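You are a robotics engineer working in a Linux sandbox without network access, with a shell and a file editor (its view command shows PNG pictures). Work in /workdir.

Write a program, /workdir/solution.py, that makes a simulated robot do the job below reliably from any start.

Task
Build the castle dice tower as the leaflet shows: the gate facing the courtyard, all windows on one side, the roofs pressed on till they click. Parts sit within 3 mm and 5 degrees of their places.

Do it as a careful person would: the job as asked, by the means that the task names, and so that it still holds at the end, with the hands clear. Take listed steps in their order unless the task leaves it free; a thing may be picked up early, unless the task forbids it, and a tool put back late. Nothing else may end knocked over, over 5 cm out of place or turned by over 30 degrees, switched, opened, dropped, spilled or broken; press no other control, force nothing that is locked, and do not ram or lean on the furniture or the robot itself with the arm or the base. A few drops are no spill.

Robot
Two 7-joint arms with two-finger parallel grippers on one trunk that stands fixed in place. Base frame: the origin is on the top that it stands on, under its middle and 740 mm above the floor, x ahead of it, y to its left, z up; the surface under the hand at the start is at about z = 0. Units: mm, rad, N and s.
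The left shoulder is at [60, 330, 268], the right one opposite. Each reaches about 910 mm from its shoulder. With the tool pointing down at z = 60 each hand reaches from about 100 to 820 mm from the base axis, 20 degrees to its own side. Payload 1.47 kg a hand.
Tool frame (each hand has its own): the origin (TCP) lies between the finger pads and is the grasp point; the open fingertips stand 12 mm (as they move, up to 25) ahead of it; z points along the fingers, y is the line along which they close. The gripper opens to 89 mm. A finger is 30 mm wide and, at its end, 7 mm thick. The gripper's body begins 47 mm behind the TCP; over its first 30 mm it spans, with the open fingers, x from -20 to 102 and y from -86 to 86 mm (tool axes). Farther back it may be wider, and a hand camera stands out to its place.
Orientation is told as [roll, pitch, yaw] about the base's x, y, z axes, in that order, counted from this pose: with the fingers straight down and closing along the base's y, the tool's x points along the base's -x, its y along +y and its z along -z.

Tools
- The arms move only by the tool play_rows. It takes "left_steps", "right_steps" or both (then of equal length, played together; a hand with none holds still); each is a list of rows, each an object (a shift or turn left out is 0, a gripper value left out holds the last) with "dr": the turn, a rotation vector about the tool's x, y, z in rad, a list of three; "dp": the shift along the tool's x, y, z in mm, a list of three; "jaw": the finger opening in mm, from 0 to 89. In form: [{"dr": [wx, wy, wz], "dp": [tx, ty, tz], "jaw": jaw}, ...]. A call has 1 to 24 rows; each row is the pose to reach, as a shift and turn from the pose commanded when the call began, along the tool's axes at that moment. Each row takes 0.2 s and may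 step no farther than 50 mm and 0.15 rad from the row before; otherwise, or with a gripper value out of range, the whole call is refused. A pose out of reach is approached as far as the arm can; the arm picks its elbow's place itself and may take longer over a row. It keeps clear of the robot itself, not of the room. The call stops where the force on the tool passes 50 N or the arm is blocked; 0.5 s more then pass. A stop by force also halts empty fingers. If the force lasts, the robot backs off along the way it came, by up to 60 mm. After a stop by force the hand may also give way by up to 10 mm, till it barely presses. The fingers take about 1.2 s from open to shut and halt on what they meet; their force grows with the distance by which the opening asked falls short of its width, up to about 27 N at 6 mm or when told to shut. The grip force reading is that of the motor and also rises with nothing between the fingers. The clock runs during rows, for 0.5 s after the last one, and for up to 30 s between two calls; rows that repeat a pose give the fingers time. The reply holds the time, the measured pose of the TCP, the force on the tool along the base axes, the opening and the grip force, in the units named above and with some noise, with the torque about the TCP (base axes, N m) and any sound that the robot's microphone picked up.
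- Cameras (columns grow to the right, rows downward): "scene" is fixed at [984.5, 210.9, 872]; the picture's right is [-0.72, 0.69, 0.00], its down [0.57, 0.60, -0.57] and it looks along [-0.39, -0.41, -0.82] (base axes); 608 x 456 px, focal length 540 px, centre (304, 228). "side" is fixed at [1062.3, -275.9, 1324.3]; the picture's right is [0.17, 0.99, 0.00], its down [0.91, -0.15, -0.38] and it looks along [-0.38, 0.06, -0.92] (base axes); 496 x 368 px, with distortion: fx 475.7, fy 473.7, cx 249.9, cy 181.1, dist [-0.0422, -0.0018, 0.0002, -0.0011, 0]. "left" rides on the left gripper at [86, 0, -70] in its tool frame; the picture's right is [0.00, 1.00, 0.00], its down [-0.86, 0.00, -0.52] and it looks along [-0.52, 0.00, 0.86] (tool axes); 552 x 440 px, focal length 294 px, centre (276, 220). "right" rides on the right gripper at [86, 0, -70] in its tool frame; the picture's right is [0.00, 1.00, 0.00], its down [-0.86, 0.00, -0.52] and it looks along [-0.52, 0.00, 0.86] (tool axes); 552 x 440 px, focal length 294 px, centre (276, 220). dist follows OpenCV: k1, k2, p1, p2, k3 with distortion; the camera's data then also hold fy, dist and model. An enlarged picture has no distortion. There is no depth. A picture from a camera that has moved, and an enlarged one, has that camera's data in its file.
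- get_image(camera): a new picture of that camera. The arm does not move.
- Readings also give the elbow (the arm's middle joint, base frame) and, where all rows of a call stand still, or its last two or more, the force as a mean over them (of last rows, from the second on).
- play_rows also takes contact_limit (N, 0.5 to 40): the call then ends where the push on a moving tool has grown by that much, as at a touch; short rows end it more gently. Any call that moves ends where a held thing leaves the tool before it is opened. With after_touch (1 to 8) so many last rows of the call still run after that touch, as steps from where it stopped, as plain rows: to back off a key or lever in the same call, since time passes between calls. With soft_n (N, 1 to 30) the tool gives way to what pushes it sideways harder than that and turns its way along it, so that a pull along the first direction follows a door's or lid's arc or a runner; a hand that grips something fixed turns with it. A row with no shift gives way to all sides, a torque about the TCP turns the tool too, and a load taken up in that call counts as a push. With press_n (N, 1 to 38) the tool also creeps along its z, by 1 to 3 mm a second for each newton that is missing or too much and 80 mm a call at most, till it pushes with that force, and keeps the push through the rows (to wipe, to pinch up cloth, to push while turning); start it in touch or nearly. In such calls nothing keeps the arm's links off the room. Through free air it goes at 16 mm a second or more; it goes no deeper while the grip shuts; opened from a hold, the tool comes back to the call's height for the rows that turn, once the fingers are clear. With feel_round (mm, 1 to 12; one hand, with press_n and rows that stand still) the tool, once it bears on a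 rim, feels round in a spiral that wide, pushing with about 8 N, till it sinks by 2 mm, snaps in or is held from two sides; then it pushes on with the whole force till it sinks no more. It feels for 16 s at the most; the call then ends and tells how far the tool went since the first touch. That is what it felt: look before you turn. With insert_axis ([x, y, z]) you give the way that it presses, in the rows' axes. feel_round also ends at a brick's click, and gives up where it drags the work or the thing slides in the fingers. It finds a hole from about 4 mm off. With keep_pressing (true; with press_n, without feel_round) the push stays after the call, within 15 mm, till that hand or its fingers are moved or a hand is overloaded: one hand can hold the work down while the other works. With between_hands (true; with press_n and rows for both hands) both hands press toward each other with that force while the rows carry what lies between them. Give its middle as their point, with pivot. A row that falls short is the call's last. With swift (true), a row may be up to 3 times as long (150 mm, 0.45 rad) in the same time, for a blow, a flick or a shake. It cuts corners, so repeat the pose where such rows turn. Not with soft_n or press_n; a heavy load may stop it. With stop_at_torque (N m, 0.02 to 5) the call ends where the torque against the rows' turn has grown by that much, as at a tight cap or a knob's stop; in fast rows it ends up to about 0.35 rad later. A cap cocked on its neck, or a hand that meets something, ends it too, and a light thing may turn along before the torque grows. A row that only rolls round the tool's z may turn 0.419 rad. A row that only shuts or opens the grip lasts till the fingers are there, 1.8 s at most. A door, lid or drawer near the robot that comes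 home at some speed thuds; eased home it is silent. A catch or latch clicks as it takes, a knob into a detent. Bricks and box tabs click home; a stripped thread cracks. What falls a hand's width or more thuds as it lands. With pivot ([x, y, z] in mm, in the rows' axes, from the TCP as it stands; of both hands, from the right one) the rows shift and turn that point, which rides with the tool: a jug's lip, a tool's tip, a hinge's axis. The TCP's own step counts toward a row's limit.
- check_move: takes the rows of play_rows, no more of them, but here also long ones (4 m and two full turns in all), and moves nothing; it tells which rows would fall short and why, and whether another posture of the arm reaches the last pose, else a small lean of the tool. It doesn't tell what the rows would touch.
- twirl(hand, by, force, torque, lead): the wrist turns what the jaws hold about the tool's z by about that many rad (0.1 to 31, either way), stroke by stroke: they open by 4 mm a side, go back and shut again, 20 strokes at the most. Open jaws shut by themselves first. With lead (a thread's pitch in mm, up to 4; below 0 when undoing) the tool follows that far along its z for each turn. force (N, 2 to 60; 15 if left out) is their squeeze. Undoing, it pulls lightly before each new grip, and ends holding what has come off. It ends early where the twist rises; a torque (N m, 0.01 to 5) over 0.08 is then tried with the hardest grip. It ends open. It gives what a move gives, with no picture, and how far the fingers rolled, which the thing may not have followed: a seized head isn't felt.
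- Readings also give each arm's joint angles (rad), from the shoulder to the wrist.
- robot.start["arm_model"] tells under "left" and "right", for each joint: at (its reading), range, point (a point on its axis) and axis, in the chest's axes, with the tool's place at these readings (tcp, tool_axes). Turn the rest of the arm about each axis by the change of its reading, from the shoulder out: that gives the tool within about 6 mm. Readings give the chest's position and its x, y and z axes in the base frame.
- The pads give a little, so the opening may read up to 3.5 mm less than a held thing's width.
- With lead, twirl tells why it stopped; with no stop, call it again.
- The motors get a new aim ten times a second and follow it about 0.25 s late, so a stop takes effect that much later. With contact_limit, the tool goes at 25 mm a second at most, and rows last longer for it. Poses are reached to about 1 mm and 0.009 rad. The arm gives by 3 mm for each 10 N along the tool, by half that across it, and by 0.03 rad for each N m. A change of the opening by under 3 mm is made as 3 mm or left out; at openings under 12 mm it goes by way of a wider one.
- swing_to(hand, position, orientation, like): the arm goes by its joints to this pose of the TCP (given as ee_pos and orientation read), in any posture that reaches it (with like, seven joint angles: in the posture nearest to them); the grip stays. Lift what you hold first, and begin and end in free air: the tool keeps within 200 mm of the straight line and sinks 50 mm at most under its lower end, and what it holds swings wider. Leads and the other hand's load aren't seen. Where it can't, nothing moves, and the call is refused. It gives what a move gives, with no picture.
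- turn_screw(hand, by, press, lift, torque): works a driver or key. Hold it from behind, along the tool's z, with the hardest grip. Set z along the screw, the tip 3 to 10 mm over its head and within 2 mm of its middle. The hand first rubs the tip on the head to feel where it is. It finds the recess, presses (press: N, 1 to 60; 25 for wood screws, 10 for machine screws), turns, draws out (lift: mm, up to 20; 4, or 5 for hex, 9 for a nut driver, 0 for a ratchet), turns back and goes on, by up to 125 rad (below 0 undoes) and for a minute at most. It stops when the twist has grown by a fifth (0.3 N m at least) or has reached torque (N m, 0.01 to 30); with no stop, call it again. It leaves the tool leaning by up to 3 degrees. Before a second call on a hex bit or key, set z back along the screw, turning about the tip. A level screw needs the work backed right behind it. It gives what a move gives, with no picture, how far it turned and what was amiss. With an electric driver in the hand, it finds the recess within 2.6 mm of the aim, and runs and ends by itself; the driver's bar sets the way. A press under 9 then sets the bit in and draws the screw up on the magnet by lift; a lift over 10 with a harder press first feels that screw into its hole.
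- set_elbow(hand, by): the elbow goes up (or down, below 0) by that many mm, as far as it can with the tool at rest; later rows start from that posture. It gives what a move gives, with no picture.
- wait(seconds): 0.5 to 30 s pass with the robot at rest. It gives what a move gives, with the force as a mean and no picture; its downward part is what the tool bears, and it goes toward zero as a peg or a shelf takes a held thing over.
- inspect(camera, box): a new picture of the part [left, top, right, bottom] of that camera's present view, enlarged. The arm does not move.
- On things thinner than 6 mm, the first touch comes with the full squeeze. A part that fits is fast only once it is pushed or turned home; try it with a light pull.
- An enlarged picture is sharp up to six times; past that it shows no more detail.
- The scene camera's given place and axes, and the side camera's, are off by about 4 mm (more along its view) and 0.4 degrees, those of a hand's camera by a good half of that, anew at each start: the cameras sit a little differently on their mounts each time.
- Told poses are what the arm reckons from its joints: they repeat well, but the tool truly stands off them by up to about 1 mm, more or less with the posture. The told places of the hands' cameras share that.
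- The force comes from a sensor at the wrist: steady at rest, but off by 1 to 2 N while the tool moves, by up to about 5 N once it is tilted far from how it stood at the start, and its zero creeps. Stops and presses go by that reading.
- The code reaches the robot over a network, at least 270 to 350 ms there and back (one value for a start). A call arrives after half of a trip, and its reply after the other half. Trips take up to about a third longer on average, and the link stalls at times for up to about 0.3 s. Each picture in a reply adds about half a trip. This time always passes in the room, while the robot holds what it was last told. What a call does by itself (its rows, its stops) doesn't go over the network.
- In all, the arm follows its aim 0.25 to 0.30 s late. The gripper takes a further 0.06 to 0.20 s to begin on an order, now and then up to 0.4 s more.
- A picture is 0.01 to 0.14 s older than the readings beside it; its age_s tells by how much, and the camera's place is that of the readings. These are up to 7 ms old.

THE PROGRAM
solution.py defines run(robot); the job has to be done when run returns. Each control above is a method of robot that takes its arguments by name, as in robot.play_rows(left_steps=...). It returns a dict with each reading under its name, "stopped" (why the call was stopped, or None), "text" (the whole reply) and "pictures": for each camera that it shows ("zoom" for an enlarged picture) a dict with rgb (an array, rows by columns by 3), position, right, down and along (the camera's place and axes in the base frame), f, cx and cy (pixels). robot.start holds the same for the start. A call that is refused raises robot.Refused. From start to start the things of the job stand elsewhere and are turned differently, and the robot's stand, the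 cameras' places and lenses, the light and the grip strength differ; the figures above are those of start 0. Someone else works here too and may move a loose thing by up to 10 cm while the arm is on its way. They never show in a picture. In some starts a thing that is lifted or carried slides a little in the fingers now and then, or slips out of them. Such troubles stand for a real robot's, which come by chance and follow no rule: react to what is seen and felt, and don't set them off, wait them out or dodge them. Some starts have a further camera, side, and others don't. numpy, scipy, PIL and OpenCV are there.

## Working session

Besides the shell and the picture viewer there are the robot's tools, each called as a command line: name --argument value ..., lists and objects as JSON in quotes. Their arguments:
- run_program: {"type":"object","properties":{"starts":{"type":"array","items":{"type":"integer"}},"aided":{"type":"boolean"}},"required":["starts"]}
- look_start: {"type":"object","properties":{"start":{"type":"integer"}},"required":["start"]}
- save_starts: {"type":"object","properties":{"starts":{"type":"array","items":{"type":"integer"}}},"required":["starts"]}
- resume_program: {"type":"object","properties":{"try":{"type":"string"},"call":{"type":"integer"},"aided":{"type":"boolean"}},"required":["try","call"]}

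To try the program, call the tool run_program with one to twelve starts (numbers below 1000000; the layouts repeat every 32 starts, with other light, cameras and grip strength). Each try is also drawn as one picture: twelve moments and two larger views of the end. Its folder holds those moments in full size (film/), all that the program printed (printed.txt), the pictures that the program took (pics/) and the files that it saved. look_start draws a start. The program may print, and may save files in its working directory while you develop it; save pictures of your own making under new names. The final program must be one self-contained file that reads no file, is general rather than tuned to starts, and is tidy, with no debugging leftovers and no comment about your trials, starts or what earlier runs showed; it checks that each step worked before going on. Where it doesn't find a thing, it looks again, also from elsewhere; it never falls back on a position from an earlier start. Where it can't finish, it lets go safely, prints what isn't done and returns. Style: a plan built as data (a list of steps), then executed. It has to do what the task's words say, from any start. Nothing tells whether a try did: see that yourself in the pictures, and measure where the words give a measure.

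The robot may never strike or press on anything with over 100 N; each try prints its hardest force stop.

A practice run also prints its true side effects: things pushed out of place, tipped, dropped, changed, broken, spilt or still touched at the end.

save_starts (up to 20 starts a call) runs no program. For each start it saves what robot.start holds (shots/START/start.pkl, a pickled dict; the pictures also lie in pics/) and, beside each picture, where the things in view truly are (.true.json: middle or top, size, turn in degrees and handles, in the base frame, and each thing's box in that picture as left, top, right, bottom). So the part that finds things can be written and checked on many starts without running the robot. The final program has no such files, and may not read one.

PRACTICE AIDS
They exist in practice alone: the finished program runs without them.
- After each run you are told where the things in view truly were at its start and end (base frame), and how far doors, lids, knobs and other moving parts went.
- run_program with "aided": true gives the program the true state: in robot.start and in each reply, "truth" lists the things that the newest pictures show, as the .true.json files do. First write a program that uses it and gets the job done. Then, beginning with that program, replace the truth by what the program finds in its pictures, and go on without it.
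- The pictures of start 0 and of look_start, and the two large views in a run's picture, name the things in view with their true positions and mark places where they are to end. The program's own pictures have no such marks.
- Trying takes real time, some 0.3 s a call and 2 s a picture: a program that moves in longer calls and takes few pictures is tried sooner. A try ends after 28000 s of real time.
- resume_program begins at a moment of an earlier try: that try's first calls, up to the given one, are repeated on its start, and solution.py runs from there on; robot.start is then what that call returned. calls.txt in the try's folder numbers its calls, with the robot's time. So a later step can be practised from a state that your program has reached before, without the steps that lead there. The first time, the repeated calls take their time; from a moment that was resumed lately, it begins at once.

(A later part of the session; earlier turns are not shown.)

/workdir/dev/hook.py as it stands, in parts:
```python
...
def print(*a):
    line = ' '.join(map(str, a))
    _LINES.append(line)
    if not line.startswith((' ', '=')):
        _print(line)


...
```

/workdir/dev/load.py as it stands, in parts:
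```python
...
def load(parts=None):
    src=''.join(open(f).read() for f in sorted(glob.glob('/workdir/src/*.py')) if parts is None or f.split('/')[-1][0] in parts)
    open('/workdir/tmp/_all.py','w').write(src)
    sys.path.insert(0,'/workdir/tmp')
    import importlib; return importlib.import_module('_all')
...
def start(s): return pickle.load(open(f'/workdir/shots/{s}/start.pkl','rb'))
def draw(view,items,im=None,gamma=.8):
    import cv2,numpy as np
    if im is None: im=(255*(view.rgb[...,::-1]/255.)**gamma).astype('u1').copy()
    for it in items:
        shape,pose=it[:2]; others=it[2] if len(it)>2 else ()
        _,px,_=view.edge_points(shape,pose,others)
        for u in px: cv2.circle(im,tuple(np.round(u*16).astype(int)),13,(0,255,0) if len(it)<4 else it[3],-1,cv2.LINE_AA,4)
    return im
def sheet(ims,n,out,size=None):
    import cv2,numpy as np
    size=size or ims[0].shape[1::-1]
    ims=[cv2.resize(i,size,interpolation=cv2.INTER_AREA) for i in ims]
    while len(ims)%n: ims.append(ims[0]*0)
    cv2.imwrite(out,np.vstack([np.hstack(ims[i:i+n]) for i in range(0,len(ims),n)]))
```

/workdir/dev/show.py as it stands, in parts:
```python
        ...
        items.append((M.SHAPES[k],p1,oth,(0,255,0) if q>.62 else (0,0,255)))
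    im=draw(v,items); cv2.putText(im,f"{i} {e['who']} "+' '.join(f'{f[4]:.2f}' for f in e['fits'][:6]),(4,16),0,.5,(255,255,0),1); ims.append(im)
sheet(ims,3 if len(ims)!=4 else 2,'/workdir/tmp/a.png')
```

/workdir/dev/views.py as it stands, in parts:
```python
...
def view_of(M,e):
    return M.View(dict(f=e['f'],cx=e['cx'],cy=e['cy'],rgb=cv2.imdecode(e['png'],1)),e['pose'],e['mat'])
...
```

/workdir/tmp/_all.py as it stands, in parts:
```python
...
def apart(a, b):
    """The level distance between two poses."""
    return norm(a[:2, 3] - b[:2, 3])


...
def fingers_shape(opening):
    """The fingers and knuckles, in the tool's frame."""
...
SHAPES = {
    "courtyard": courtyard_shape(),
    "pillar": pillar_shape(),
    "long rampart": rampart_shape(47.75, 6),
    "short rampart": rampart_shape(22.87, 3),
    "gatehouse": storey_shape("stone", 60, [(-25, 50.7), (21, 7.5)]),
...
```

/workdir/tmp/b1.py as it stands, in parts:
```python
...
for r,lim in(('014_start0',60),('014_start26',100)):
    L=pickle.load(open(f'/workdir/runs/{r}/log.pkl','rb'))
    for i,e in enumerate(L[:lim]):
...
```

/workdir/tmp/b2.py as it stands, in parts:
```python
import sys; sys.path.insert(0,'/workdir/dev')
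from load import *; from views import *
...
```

View /workdir/tmp/a.png

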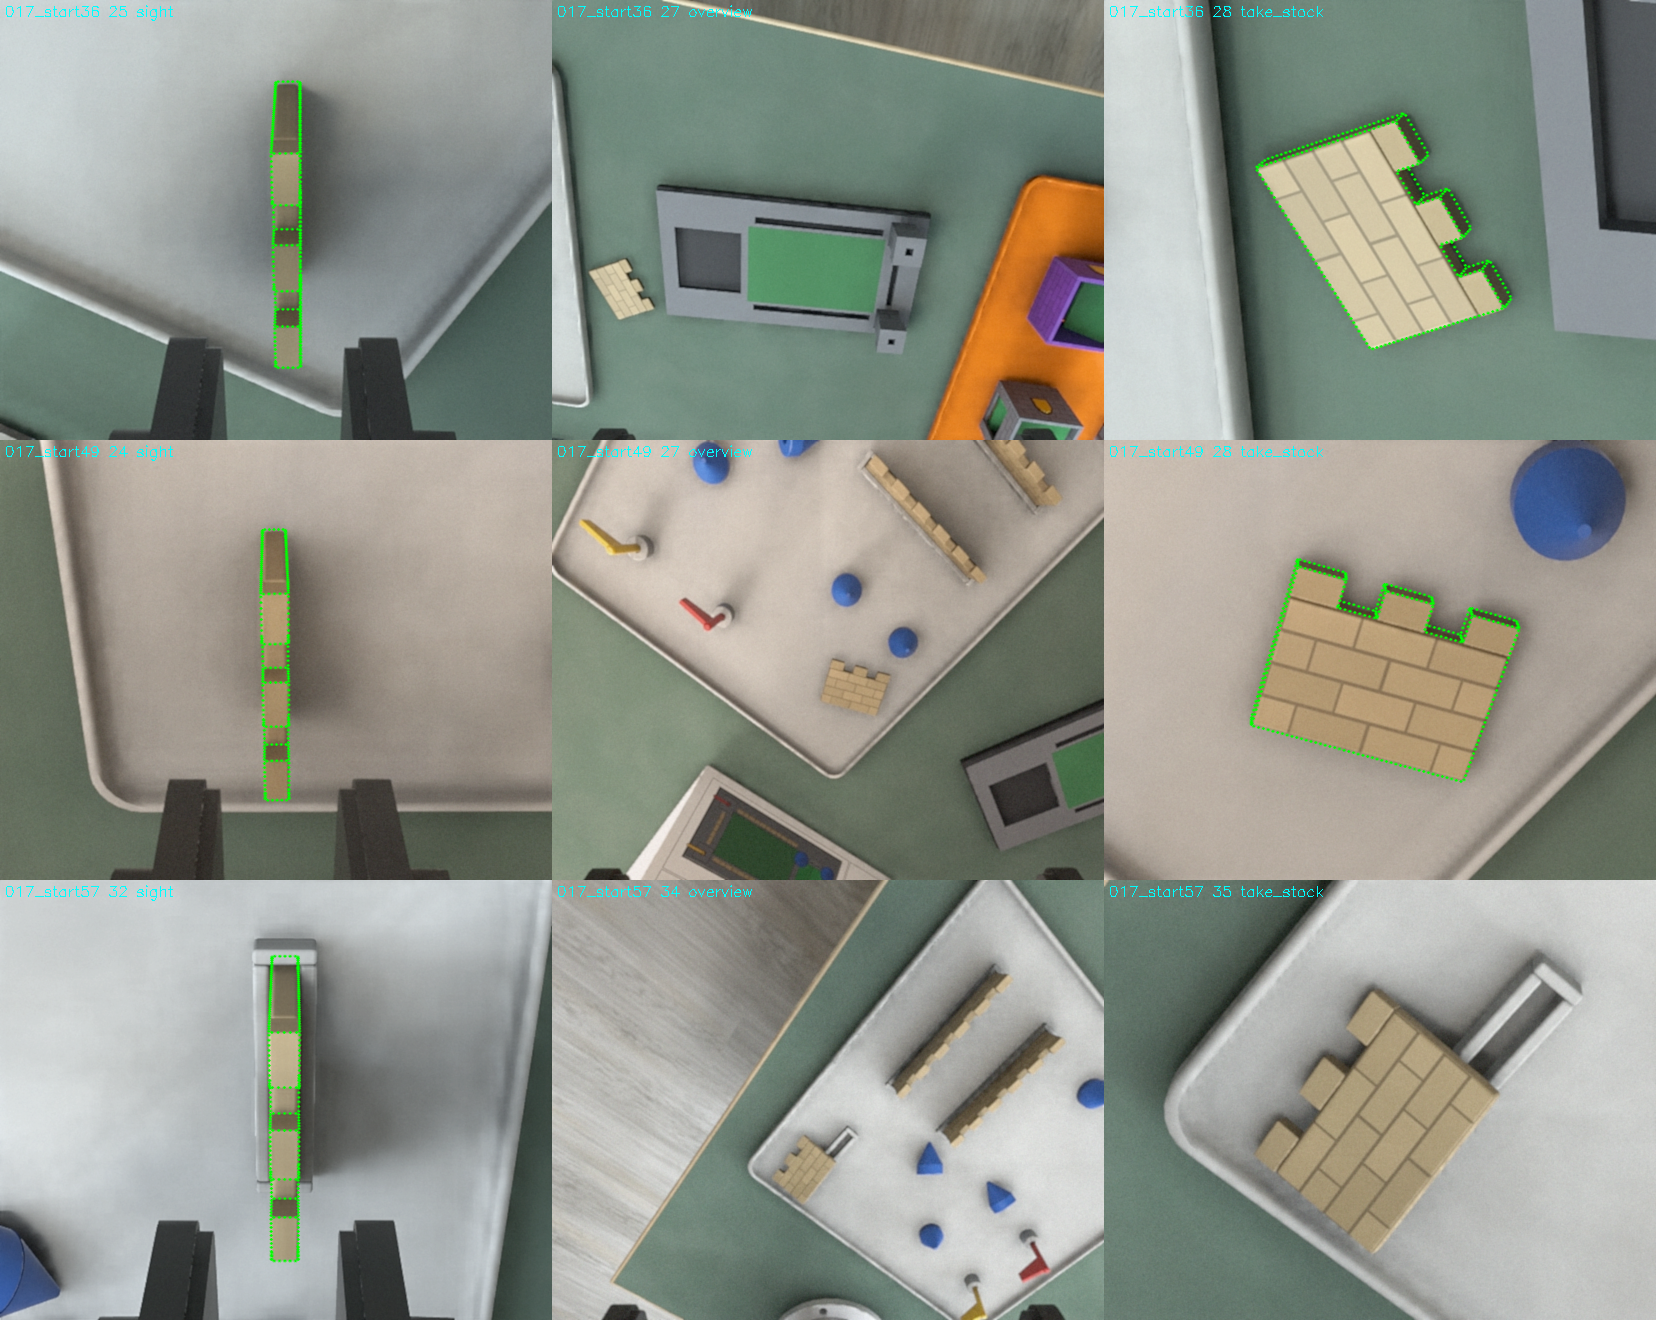

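```bash
cd /workdir && cat > dev/multi.py <<'EOF'
"""multi.py run:i,j,k run:i ... [raw]: overlays of logged looks of several runs"""
import sys; sys.path.insert(0,'/workdir/dev')
from load import *; from views import *
M=load('abcd'); ims=[]; raw='raw' in sys.argv
for a in sys.argv[1:]:
    if ':' not in a: continue
    r,ii=a.split(':'); L=pickle.load(open(f'/workdir/runs/{r}/log.pkl','rb'))
    for i in map(int,ii.split(',')):
        e=L[i]; v=view_of(M,e); items={}
        for who,k,p0,p1,q in e['fits']:
            if k not in M.SHAPES or raw: continue
            oth=[(M.SHAPES[kk],p) for kk,p,_,_ in e['things'] if not (kk==k and M.apart(p,p0)<15)]+[(M.fingers_shape(round(e['opening'])),e['tool'])]
            items[k,len(items) if who=='is_gone' else 0]=(M.SHAPES[k],p1,oth,(0,255,0) if q>.62 else (0,0,255))
        im=draw(v,items.values()); cv2.putText(im,f"{r[4:]} {i} {e['who']} "+' '.join(f'{f[4]:.2f}' for f in e['fits'][:5]),(4,16),0,.5,(255,255,0),1); ims.append(im)
sheet(ims,3 if len(ims)!=4 else 2,'/workdir/tmp/a.png')
EOF
python dev/multi.py 017_start63:36,45,46,48 017_start34:39,45 017_start39:43,52 017_start46:17; grep -A8 'look 36 ' runs/017_start63/dev.txt | cut -c1-200;  grep -A8 'look 39 ' runs/017_start34/dev.txt | cut -c1-200; grep -h REFUSED runs/017*/dev.txt | sed 's/#[0-9]*//' | sort | uniq -c
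```

```text
    #198 look 36 mouth_seen
      measure_load crown q0.32 d[ 0.04 -0.06 -0.06] r[ 0.23  0.9  -0.13]
      wide q0.73 d[ 0.17  0.01 -4.25] r[ 0.35  0.13 -0.13]
      holds d[ 0.17  0.01 -4.25] r[ 0.35  0.13 -0.13] in tool [ 0.58  0.02 35.04]
      follow purple storey q0.96 d[-0.04  0.48 -0.07] r[-0.    0.   -0.01]
    #199 t404 r play_ dip_in<build_in n7 {'contact_limit': 4.0} p[ 582.  -257.4  207.9] F[-0.1 -0.1 -0.4] o55.9  
         rel d[-1.41 -2.06 19.74] r[-2.42  2.14  0.37]
    #200 t406 r play_ aim<dip_in n5 {'contact_limit': 4.0} p[ 581.7 -258.   194.8] F[ 0.   0.  -0.5] o55.9  
         rel d[-1.7  -1.39  6.62] r[-2.01  1.75 -0.17]
    #194 look 39 mouth_seen
      measure_load purple storey q0.32 d[-0.62  0.63 -0.1 ] r[ 0.39  0.9  -0.04]
      wide q0.66 d[-0.77  0.93 -9.34] r[ 1.03  0.95 -0.3 ]
      holds d[-0.77  0.93 -9.34] r[ 1.03  0.95 -0.3 ] in tool [-1.03  0.79 61.76]
      follow beige storey q0.97 d[0.55 0.09 0.24] r[-0.  -0.   0.1]
    #195 t382 r play_ dip_in<build_in n7 {'contact_limit': 4.0} p[ 578.5 -195.   191.3] F[-0.2  0.   0.1] o55.9  
         rel d[ 0.93  1.72 19.62] r[ 1.74 -2.04 -0.11]
    #196 t384 r play_ aim<dip_in n5 {'contact_limit': 4.0} p[ 578.8 -193.8  177.9] F[-0.4  0.  -0.2] o55.9  
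         rel d[1.26 0.96 6.23] r[ 2.15 -2.15  0.4 ]
    393      REFUSED swing_to it found no way there; nothing moved
```

View /workdir/tmp/a.png

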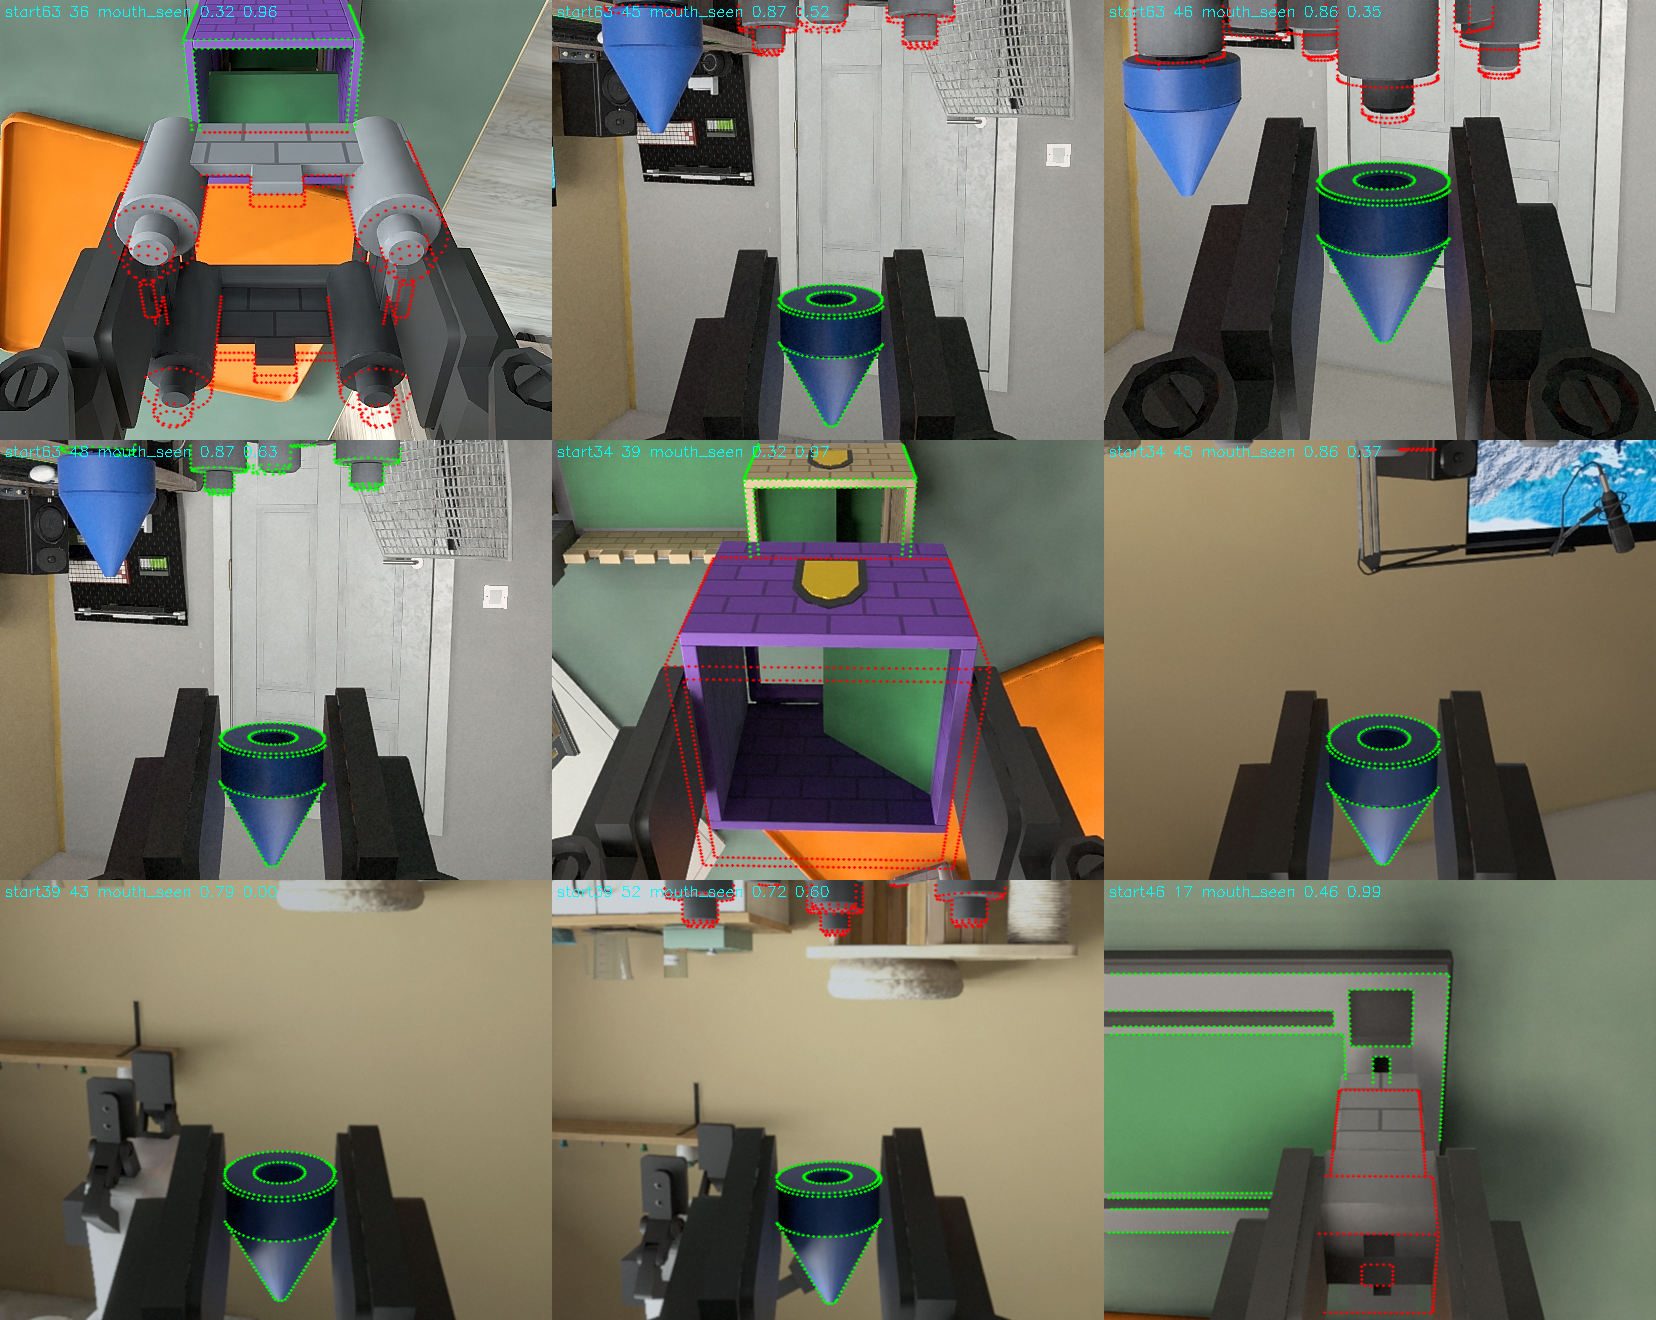

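```bash
cd /workdir && grep -n -A42 '^== roof  left' runs/017_start34/dev.txt | head -48 | cut -c1-150; grep -A14 '^== roof  right c0.3' runs/017_start33/dev.txt | head -15 | cut -c1-190; python - <<'EOF'
import sys; sys.path.insert(0,'/workdir/dev')
from load import *
s=start(0)
for k,v in s['arm_model']['left'].items(): print(k,v)
EOF
```

```text
402:== roof  left c3.5 tilt 42>75 w21 from [556.57  61.95  17.9 ] h-104.5 l117.2 to [ 566.3  -165.11  181.09] h-69.8 l0.1 (5s)
403-    #223 t442 r swing move<park n1  p[ 328.7 -500.5  330.2] F[0.1 0.1 0.3] o64.0  
404-    #224 t445 l swing move<travel n1  p[561.3  80.1  87.9] F[0.2 0.3 0.5] o11.8  
405-    #226 look 44 sight
406-      sight roof q0.93 d[1.01 3.7  0.35] r[ 5.97 -0.59  3.03]
407-      seen roof [552.95  62.73  16.85] h-111.2 l116.6
408-    #227 t448 l play_ take<fetch n3  p[560.7  80.1  70.7] F[ 0.1 -0.1  0.5] o32.9  
409-    #228 t452 l play_ take<fetch n12 {'contact_limit': 5} p[559.6  80.1  32.5] F[-0.4  0.2  3.1] o33.3  
410-    #229 t453 l play_ jaw<take n1  p[559.6  81.1  32.9] F[-1.5  2.3  4.9] o20.4  
411-    #230 t455 l play_ take<fetch n4  p[558.8  81.   86.7] F[-0.1  0.1  0.3] o20.4  
412-    #230 REFUSED swing_to it found no way there; nothing moved
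413-    #230 REFUSED swing_to it found no way there; nothing moved
414-    #231 t457 l play_ move<travel n3  p[558.9  80.7 117.4] F[0.1 0.  0.4] o20.4  
415-    #231 REFUSED swing_to it found no way there; nothing moved
416-    #231 REFUSED swing_to it found no way there; nothing moved
417-    #232 t459 l play_ move<travel n3  p[558.7  81.6 146.3] F[0.4 0.1 0.6] o20.4  
418-    #232 REFUSED swing_to it found no way there; nothing moved
419-    #232 REFUSED swing_to it found no way there; nothing moved
420-    #233 t462 l play_ move<travel n4  p[559.5  80.8 186.9] F[0.1 0.  0.5] o20.4  
421-    #233 REFUSED swing_to it found no way there; nothing moved
422-    #233 REFUSED swing_to it found no way there; nothing moved
423-    #234 t464 l play_ move<travel n4  p[558.2  80.4 236.4] F[0.1 0.2 0.1] o20.4  
424-    #234 REFUSED swing_to it found no way there; nothing moved
425-    #234 REFUSED swing_to it found no way there; nothing moved
426-    #234 REFUSED swing_to it found no way there; nothing moved
427-    #234 REFUSED swing_to it found no way there; nothing moved
428-    #235 t469 l swing move<travel n1  p[532.7 -78.  335.5] F[0.4 0.4 1.2] o20.4  
429-    #236 t472 l swing move<travel n1  p[ 556.9 -143.9  245.6] F[0.3 1.2 1.4] o20.4  
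430-    #238 look 45 mouth_seen
431-      measure_load roof q0.86 d[0.55 0.16 0.39] r[ 0.51 -0.26 -0.11]
432-      holds d[0.55 0.16 0.39] r[ 0.51 -0.26 -0.11] in tool [ 3.74  0.16 25.36]
433-      follow crown q0.37 d[-2.14  3.62 -0.1 ] r[ 0.   -0.   -2.91]
434-    #239 t475 l play_ mouth_seen<build_in n3  p[ 558.  -144.4  276.4] F[0.1 1.  1.4] o20.4  
435-    #239 REFUSED swing_to it found no way there; nothing moved
436-    #239 REFUSED swing_to it found no way there; nothing moved
437-    #240 t477 l play_ move<travel n3  p[ 557.8 -144.2  306.2] F[0.2 1.3 1.3] o20.4  
438-    #240 REFUSED swing_to it found no way there; nothing moved
439-    #240 REFUSED swing_to it found no way there; nothing moved
440-    #241 t480 l play_ move<travel n3  p[ 557.5 -144.9  336.4] F[0.3 1.4 1.1] o20.4  
441-    #241 REFUSED swing_to it found no way there; nothing moved
442-    #241 REFUSED swing_to it found no way there; nothing moved
443-    #242 t482 l play_ move<travel n4  p[ 558.5 -144.2  376. ] F[0.4 1.3 1.2] o20.4  
444-    #242 REFUSED swing_to it found no way there; nothing moved
--
521:== roof  left c3.6 tilt 42>75 w21 from [552.95  62.73  16.85] h-111.2 l116.6 to [ 566.11 -164.63  180.98] h-69.8 l0.0 (5s)
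522-    #280 t567 r swing move<park n1  p[ 330.3 -499.6  330.1] F[-0.1 -0.2  0.1] o88.8  
523-    #281 t570 l swing move<travel n1  p[559.8  80.   86.4] F[ 0.4 -0.3  0.9] o29.2  
524-    #283 look 52 sight
== roof  right c0.3 tilt 0>0 w21 from [187.98 221.11   2.8 ] h-1.0 l0.0 to [427.17 -75.87 180.91] h-49.2 l0.1 (0s)
    #250 t514 r play_ move<travel n7  p[ 463.5 -148.9  391.5] F[-0.1 -0.3  0.5] o29.0  
    #250 REFUSED swing_to it found no way there; nothing moved
    #250 REFUSED swing_to it found no way there; nothing moved
    #250 REFUSED swing_to it found no way there; nothing moved
    #251 t518 r swing move<travel n1  p[325.8  20.2 217.1] F[ 0.5 -0.3  0.4] o29.0  
    #251 REFUSED swing_to it found no way there; nothing moved
fetch: the right arm finds no clear way
    #252 t520 r swing move<travel n1  p[508.5 -10.2 284.7] F[-0.2  0.1  0.2] o29.0  
    #253 t522 r play_ jaw<hover_over n1  p[508.3 -10.  284.8] F[ 0.  -0.2  0.2] o88.9  
    #255 look 51 check
      follow courtyard q0.89 d[ 0.52 -0.54  0.14] r[-0.   -0.   -0.05]
      is_gone roof q0.93 d[-0.66  0.26 -0.49] r[0.03 0.   0.  ]
      is_gone crown q0.95 d[-0.6   1.32 -0.49] r[-0.09  0.02  0.05]
      is_gone long rampart q0.89 d[ 0.21 -0.32 -0.13] r[-0.02  0.01 -0.15]
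at [0.6929, -0.22934, -0.02635, 2.08375, -0.00646, 1.28631, -2.47296]
range [[-3.05433, 3.05433], [-2.02458, 2.05949], [-3.05433, 3.05433], [-0.05236, 3.15905], [-3.05433, 3.05433], [-1.65806, 3.10669], [-3.05433, 3.05433]]
point [[60.0, 330.0, 0.0], [60.0, 330.0, 0.0], [8.7, 372.5, 285.4], [49.0, 341.0, 297.3], [324.2, 124.0, 275.8], [324.2, 124.0, 275.8], [383.9, 76.8, 178.9]]
axis [[0.0, 0.0, -1.0], [0.6387, 0.7694, 0.0], [0.1749, -0.1452, -0.9738], [0.6188, 0.7856, -0.006], [-0.7531, 0.5954, 0.2799], [0.6202, 0.7844, 0.0002], [-0.0008, 0.0003, 1.0]]
slides [False, False, False, False, False, False, False]
tcp [384.0, 76.8, 29.1]
tool_axes [[-1.0, 0.0003, -0.0008], [0.0003, 1.0, -0.0003], [0.0008, -0.0003, -1.0]]
```

```bash
cd /workdir && ls && wc -l src/* && cat src/a_head.py src/b_shapes.py
```

```text
dev
pics
runs
shots
solution.py
src
start0
tmp
   82 src/a_head.py
  346 src/b_shapes.py
  364 src/c_vision.py
  209 src/d_arm.py
  164 src/e_planner.py
  247 src/f_table.py
  368 src/g_builder.py
 1780 total
"""Builds the castle dice tower of the leaflet with two arms and their cameras.

Units are mm, rad and N. Poses are 4 x 4 matrices in the base frame. A part's own frame has
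its origin under its middle and z up; x runs along a rampart, toward the gate, along a flag,
and on the courtyard from the tower to the pillars. Windows lie on the -y side.
"""
from collections import Counter
from dataclasses import dataclass, replace
from functools import cached_property, lru_cache, partial
from itertools import product

import cv2
import numpy as np
from numpy.linalg import inv, norm
from scipy.spatial import ConvexHull
from scipy.spatial.transform import Rotation

DEG = np.pi / 180
UP = np.array([0.0, 0.0, 1.0])


class Trouble(Exception):
    """A step did not work out."""


# ------------------------------------------------------------------ poses

def frame(xyz=(0, 0, 0), yaw=0.0, pitch=0.0, roll=0.0):
    pose = np.eye(4)
    pose[:3, :3] = Rotation.from_euler("xyz", [roll, pitch, yaw]).as_matrix()
    pose[:3, 3] = xyz
    return pose


def from_vector(v):
    """The pose of a shift v[:3] and a rotation vector v[3:]."""
    pose = np.eye(4)
    pose[:3, :3] = Rotation.from_rotvec(v[3:]).as_matrix()
    pose[:3, 3] = v[:3]
    return pose


def axes_pose(position, axes):
    """The pose with these x, y and z axes."""
    return from_vector(np.r_[position, Rotation.from_matrix(np.transpose(axes)).as_rotvec()])


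def to_vector(pose):
    return np.r_[pose[:3, 3], Rotation.from_matrix(pose[:3, :3]).as_rotvec()]


def apply(pose, points):
    return np.asarray(points, float) @ pose[:3, :3].T + pose[:3, 3]


def shifted(pose, by):
    """The pose moved along the base axes."""
    pose = pose.copy()
    pose[:3, 3] += by
    return pose


def heading(pose):
    return np.arctan2(pose[1, 0], pose[0, 0])


def lean(pose):
    """The angle between the pose's z and the vertical."""
    return np.arccos(np.clip(pose[2, 2], -1, 1))


def angle_between(a, b):
    return norm(to_vector(inv(a) @ b)[3:])


def apart(a, b):
    """The level distance between two poses."""
    return norm(a[:2, 3] - b[:2, 3])


DOWN = np.diag([-1.0, 1.0, -1.0, 1.0])  # the tool at orientation [0, 0, 0]


# ------------------------------------------------------------------ models of the things

class Shape:
    """Convex solids, with the edges that a camera can see on them."""

    def __init__(self, colour=None, turns=1, lying=()):
        self.colour = colour
        self.turns = turns  # how often its edges look the same in a full turn; 0 for a round thing
        self.rests = [np.eye(4)] + [frame(pitch=p * DEG, roll=r * DEG) for p, r in lying]
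        self.steady = self.rests[:2]  # the ways in which it may be set down
        self.solids, self.edges, self.flanks, self.pinches = [], [], [], []
        self.painted = self.solids  # the solids that bear its colour
        self.ramp = self.window = self.holder = self.marks = None
        self.sway = 0.0  # how far it may lean where it stands
        self.sketches = {}

    def outline(self, points, closed=True):
        points = [np.array(p, float) for p in points]
        self.edges += zip(points, points[1:] + points[:1] if closed else points[1:])

    def rectangle(self, x0, x1, y0, y1, z):
        self.outline([(x0, y0, z), (x1, y0, z), (x1, y1, z), (x0, y1, z)])

    def uprights(self, x0, x1, y0, y1, z0, z1):
        for x, y in product((x0, x1), (y0, y1)):
            self.outline([(x, y, z0), (x, y, z1)], closed=False)

    def block(self, x0, x1, y0, y1, z0, z1):
        self.solids.append(np.array(list(product((x0, x1), (y0, y1), (z0, z1))), float))

    def box(self, x0, x1, y0, y1, z0, z1, rims=None):
        self.block(x0, x1, y0, y1, z0, z1)
        self.uprights(x0, x1, y0, y1, z0, z1)
        for z in (z0, z1) if rims is None else rims:
            self.rectangle(x0, x1, y0, y1, z)

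    @staticmethod
    def circle(x, y, z, radius, count=20):
        angles = np.arange(count) * 2 * np.pi / count
        return np.c_[x + radius * np.cos(angles), y + radius * np.sin(angles), np.full(count, z)]

    def ring(self, x, y, z, radius):
        count = int(np.clip(4 * radius, 10, 32))
        self.outline(self.circle(x, y, z, radius * (1 + (np.pi / count) ** 2 / 3), count))

    def cone(self, x, y, z0, r0, z1, r1):
        self.solids.append(np.r_[self.circle(x, y, z0, r0), self.circle(x, y, z1, r1)])
        self.flanks.append((x, y, z0, r0, z1, r1))

    def pinch(self, point, yaw, width, depths, offsets=(0, -5, 5, -9, 9), cost=0.0):
        """A place to take it by, across y turned by `yaw`; the fingertips go one of the depths past the point."""
        self.pinches.append((frame(point, yaw * DEG), width, depths, offsets, cost))

    @cached_property
    def corners(self):
        return np.concatenate(self.solids)

    @cached_property
    def middle(self):
        return (self.corners.min(0) + self.corners.max(0)) / 2

    @cached_property
    def radius(self):
        return norm(self.corners - self.middle, axis=1).max()

    @cached_property
    def planes(self):
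        """For each solid, its faces as rows [normal, offset]; inside is below zero."""
        return [np.unique(ConvexHull(s).equations.round(4), axis=0) for s in self.solids]

    def stood(self, pose, level):
        """The pose raised or lowered till the thing touches the level."""
        return shifted(pose, (level - apply(pose, self.corners)[:, 2].min()) * UP)

    def farthest(self, one, other):
        """How far any corner moves between two poses."""
        return norm(apply(one, self.corners) - apply(other, self.corners), axis=1).max()

    def surroundings(self, pose, margin):
        corners = apply(pose, self.corners)
        return np.concatenate([corners + step for step in margin * np.r_[np.eye(3)[:2], -np.eye(3)[:2]]])

    def hides(self, points, eye):
        hidden = np.zeros(len(points), bool)
        for planes in self.planes:
            depth = -(points @ planes[:, :3].T + planes[:, 3]) - 0.06
            rate = (eye - points) @ planes[:, :3].T + 1e-9
            enter = np.where(rate < 0, depth / rate, 0).max(1)
            leave = np.where(rate > 0, depth / rate, 1).min(1)
            hidden |= np.maximum(enter, 0) < np.minimum(leave, 1)
        return hidden

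    def distance(self, points):
        """A lower bound on the distance of the points from the thing."""
        return np.min([(points @ p[:, :3].T + p[:, 3]).max(-1) for p in self.planes], axis=0)

    def samples(self, eye, spacing):
        """Points on the edges and outlines that show from the eye, and their directions."""
        lines = list(self.edges)
        for x, y, z0, r0, z1, r1 in self.flanks:
            dx, dy, dz = eye - (x, y, z0)
            cosine = (r0 - dz * (r0 - r1) / (z1 - z0)) / max(np.hypot(dx, dy), 1e-6)
            if abs(cosine) < 1:
                for a in np.arctan2(dy, dx) + np.array([1, -1]) * np.arccos(cosine):
                    lines.append([(x + r * np.cos(a), y + r * np.sin(a), z) for r, z in ((r0, z0), (r1, z1))])
        lines = np.array(lines, float)
        spans = lines[:, 1] - lines[:, 0]
        lengths = norm(spans, axis=1)
        counts = np.maximum(1, np.round(lengths / spacing)).astype(int)
        which = np.repeat(np.arange(len(lines)), counts)
        along = np.concatenate([(np.arange(n) + 0.5) / n for n in counts])
        points = lines[which, 0] + spans[which] * along[:, None]
        seen = ~self.hides(points, eye)
        return points[seen], (spans / lengths[:, None])[which][seen]

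    def sketch(self, eye):
        """Some sixty samples as they show from about the eye's direction."""
        direction = tuple(np.round(6 * (eye - self.middle) / norm(eye - self.middle)))
        if direction not in self.sketches:
            points, directions = self.samples(self.middle + 60 * np.array(direction), self.radius / 10)
            some = np.linspace(0, len(points) - 1, min(60, len(points))).astype(int)
            self.sketches[direction] = points[some], directions[some]
        return self.sketches[direction]


SOCKET_DEPTH = 6.0  # how far a part goes into the courtyard or the storey under it
COURT_TOP = 14.0
TRAY_FLOOR = 4.0
TOWER_X, PILLAR_X, RAMPART_X, SIDE_Y = -64.0, 81.0, 19.0, 36.0
PEG_XY, TURRET_TOP = 22.0, 33.6


def courtyard_shape():
    shape = Shape("felt")
    shape.block(-100, 100, -50, 50, 0, COURT_TOP)
    shape.rectangle(-100, 100, -50, 50, COURT_TOP)
    shape.rectangle(-34, 70, -31, 31, COURT_TOP + 0.2)
    holes = [(TOWER_X, 0, 24.85, 24.85), (PILLAR_X, 0, 2.58, 23.2)]
    for y in (-SIDE_Y, SIDE_Y):
        holes += [(RAMPART_X, y, 48.25, 2.58), (PILLAR_X, y, 9.18, 9.18)]
    for x, y, a, b in holes:
        shape.rectangle(x - a, x + a, y - b, y + b, COURT_TOP)
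    shape.painted = [np.array(list(product((-34, 70), (-31, 31), (COURT_TOP,))), float)]
    return shape


def storey_shape(colour, height, ramp):
    """`ramp` gives x and z of the two ends of the green ramp inside."""
    shape = Shape(colour, turns=4, lying=[(90, 0), (180, 0)])
    shape.box(-27.83, 27.83, -27.83, 27.83, SOCKET_DEPTH, height)
    shape.block(-24.5, 24.5, -24.5, 24.5, 0, SOCKET_DEPTH)
    for half, z in ((24.98, height), (24.5, 0)):
        shape.rectangle(-half, half, -half, half, z)
    walls = Shape()
    for a, b in ((-28, -25), (25, 28)):
        walls.block(a, b, -28, 28, SOCKET_DEPTH, height)
        walls.block(-28, 28, a, b, SOCKET_DEPTH, height)
    shape.painted = walls.solids
    shape.ramp = np.array(ramp, float)
    shape.pinch((0, 0, height - 9), 90, 56, (9,))
    shape.pinch((0, 0, height - 7), 0, 56, (6,), cost=0.8)
    shape.window = np.array(list(product((-4, 0, 4), (-28.5,), height - np.array([19, 23, 27]))))
    return shape


def crown_shape():
    shape = Shape("stone", turns=4, lying=[(90, 0), (180, 0)])
    wall = Shape()
    inner, outer = 25.09, 27.87
    wall.block(-PEG_XY, PEG_XY, inner, outer, SOCKET_DEPTH, 22)
    wall.box(-4.92, 4.92, inner, outer, 22, 27.93, rims=[27.93])
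    wall.outline([(-16, outer, SOCKET_DEPTH), (16, outer, SOCKET_DEPTH)], closed=False)
    for y, side in product((inner, outer), (-1, 1)):
        wall.outline([(5 * side, y, 22), (15 * side, y, 22)], closed=False)
    for k in range(4):
        turn = frame(yaw=k * np.pi / 2)
        shape.solids += [apply(turn, s) for s in wall.solids]
        shape.edges += [apply(turn, e) for e in wall.edges]
        x, y, _ = apply(turn, (PEG_XY, PEG_XY, 0))
        shape.cone(x, y, SOCKET_DEPTH, 7.8, TURRET_TOP, 7.8)
        shape.cone(x, y, TURRET_TOP, 4, 39.04, 4)
        for z, radius in ((TURRET_TOP, 7.8), (39.04, 4), (40.06, 3)):
            shape.ring(x, y, z, radius)
    shape.painted = list(shape.solids)
    shape.block(-24.5, 24.5, -24.5, 24.5, 0, SOCKET_DEPTH)
    shape.pinch((0, 0, 16), 0, 56, (7,), offsets=(0,))
    return shape


def pillar_shape():
    shape = Shape("stone", turns=4, lying=[(87.8, 0), (180, 0)])
    shape.box(-8.8, 8.8, -8.8, 8.8, 0.15, 29.85, rims=[0.15])
    shape.box(-9.98, 9.98, -9.98, 9.98, 29.85, 44)
    shape.rectangle(-2.67, 2.67, -2.67, 2.67, 44)
    shape.pinch((0, 0, 37), 0, 20, (7, 4))
    return shape


def rampart_shape(half, merlons):
    shape = Shape("tan", turns=2, lying=[(0, 90)])
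    merlon, sill, face = 9.85, 28.25, 2.43
    shape.box(-half, half, -face, face, 0, sill, rims=[0])
    pitch = (2 * half - merlon) / (merlons - 1)
    for k in range(merlons):
        x = k * pitch - half
        shape.box(x, x + merlon, -face, face, sill, 34, rims=[34])
        if k:
            shape.rectangle(x - pitch + merlon, x, -face, face, sill)
    shape.pinch((0, 0, 24), 0, 4.5, (6,))
    if half < 35:
        shape.pinch((0, 0, 22), 90, 2 * half, (1.5,), offsets=(0, -12, 12), cost=3.0)
    shape.holder = Shape()
    shape.holder.block(-half - 3.8, half + 3.8, -5.2, 5.2, 0, 6)
    return shape


def roof_shape():
    shape = Shape("blue", turns=0, lying=[(116.8, 0)])
    profile = [(0, 9.92), (0.52, 10.42), (8.02, 10.42), (25.93, 1.21)]
    for low, high in zip(profile, profile[1:]):
        shape.cone(0, 0, *low, *high)
    for z, radius in profile + [(0, 4.66)]:
        shape.ring(0, 0, z, radius)
    shape.pinch((0, 0, 4.5), 0, 21, (2.5, 4), offsets=(0, -2, 2))
    return shape


def pennant_shape(colour):
    shape = Shape(colour, lying=[(0, 90), (0, -90)])
    shape.cone(0, 0, 0.8, 2.39, 51, 2.39)
    shape.solids.append(np.r_[shape.circle(0, 0, 0, 1.5), shape.circle(0, 0, 52, 1.5)])
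    for z, radius in ((0.8, 2.39), (51, 2.39), (52, 1.5)):
        shape.ring(0, 0, z, radius)
    flag = [(2, 33.1), (21.87, 36.7), (21.87, 46.37), (2, 49.67)]
    sides = [[(x, y, z) for x, z in flag] for y in (-1.36, 1.36)]
    shape.solids.append(np.concatenate(sides))
    for side in sides:
        shape.outline(side, closed=False)
    for k in (1, 2):
        shape.outline([side[k] for side in sides], closed=False)
    shape.sway, shape.steady, shape.rests[0] = 0.04, shape.rests[1:], frame(pitch=0.05)
    shape.pinch((0, 0, 43), 0, 4.7, (7,))
    shape.pinch((9.8, 0, 41.5), 90, 24.3, (1.0,), offsets=(0, -12, 12), cost=3.0)
    shape.holder = Shape()
    shape.holder.cone(0, 0, 0, 6.8, 13, 6.8)
    return shape


def tray_shape(colour):
    shape = Shape(colour, turns=2)
    for a, b in ((-132, -128), (128, 132)):
        shape.block(-145, 145, a, b, 0, 10)
        shape.block(a + np.sign(a) * 13, b + np.sign(a) * 13, -132, 132, 0, 10)
    shape.block(-145, 145, -132, 132, 0, TRAY_FLOOR - 0.5)
    for side in (-1, 1):
        shape.outline([(-130, 131 * side, 10), (130, 131 * side, 10)], closed=False)
        shape.outline([(144 * side, -117, 10), (144 * side, 117, 10)], closed=False)
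    return shape


def leaflet_shape(ridge, back, printed):
    """A tent whose front rises from the y axis to the ridge (x, z), and whose back comes down at x = `back`."""
    def front(across, up):
        return np.array([(v * ridge[0], u, v * ridge[1]) for u, v in product(across, np.divide(up, norm(ridge)))])

    shape, across, length = Shape(), np.linspace(-200, 200, 9), norm(ridge)
    shape.solids.append(np.r_[front((-211, 211), (0, length)), [(back, u, 0) for u in (-211, 211)]])
    paper = np.r_[front(across, np.linspace(100, length - 12, 4)), front(across[:5], (8, 45)), front(across[5:], (5,))]
    shape.marks = [
        ("paper", 1.0, paper),
        ("paper", -0.5, front((-223, 223), np.linspace(20, length - 12, 6))),
        ("dark", 0.7, front((70, 100, 155, 185), (20, 73))) if printed else ("mat", -0.2, paper),
        ("mat", 0.7, np.array([(10, u, 0) for u in across])),
    ]
    return shape


def headroom_shape():
    """The room that anything on the table may take up."""
    shape = Shape()
    shape.block(200, 900, -900, 900, 0, 265)
    return shape


def stand_shape():
    """The feet of the arms, and the post between them."""
    shape = Shape()
    shape.block(-300, 70, -60, 60, 0, 110)
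    shape.block(-300, 25, -30, 30, 0, 900)
    for y in (-330, 330):
        shape.cone(60, y, 0, 70, 190, 70)
    return shape


def column_shape():
    """The room that a parked arm takes up over its foot."""
    shape = Shape()
    shape.cone(0, 0, 0, 80, 620, 80)
    return shape


def fingertip(opening):
    """How far the fingers reach past the TCP; they swing on links of 55 mm."""
    return np.sqrt(55 ** 2 - (opening / 2 - 9) ** 2) - 30.04


@lru_cache(None)
def fingers_shape(opening):
    """The fingers and knuckles, in the tool's frame."""
    shape, y, z = Shape(), opening / 2, fingertip(opening)
    for side in (-1, 1):
        shape.block(-16, 16, side * y, side * (y + 7), z - 39, z)
        shape.block(-10, 10, side * y, side * (y + 14), z - 50, z - 12)
        shape.block(-19, 19, side * (y + 3), side * (y + 32), -75, z - 39)
    return shape


def pads_shape(opening):
    """The sharp edges of the finger pads, in the tool's frame."""
    shape, y, z = Shape(), opening / 2, fingertip(opening)
    shape.block(-1, 1, -1, 1, -1, 1)
    lines = [[(-10, y, z - 0.55), (10, y, z - 0.55)], [(-9, y, z - 37.74), (9, y, z - 37.74)],
             [(16, y + 6.83, z - 11), (16, y + 6.83, z - 2)]]
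    lines += [[(x, y, z - 32), (x, y, z - 5)] for x in (-14.53, 14.53)]
    lines += [[(16, y + 3, z - back), (16, y + 6.2, z - back)] for back in (1.73, 39.1)]
    shape.edges = [np.array(line) * (1, side, 1) for line in lines for side in (-1, 1)]
    return shape


SHAPES = {
    "courtyard": courtyard_shape(),
    "pillar": pillar_shape(),
    "long rampart": rampart_shape(47.75, 6),
    "short rampart": rampart_shape(22.87, 3),
    "gatehouse": storey_shape("stone", 60, [(-25, 50.7), (21, 7.5)]),
    "beige storey": storey_shape("tan", 48, [(-1.8, 17), (25, 38.5)]),
    "purple storey": storey_shape("purple", 48, [(-25, 38.5), (1.8, 17)]),
    "crown": crown_shape(),
    "roof": roof_shape(),
    "red pennant": pennant_shape("red"),
    "yellow pennant": pennant_shape("yellow"),
    "orange tray": tray_shape("orange"),
    "white tray": tray_shape("white"),
}
LEAFLETS = [leaflet_shape((-151, 262), -300, printed=True), leaflet_shape((-42, 170), -265, printed=False)]
```

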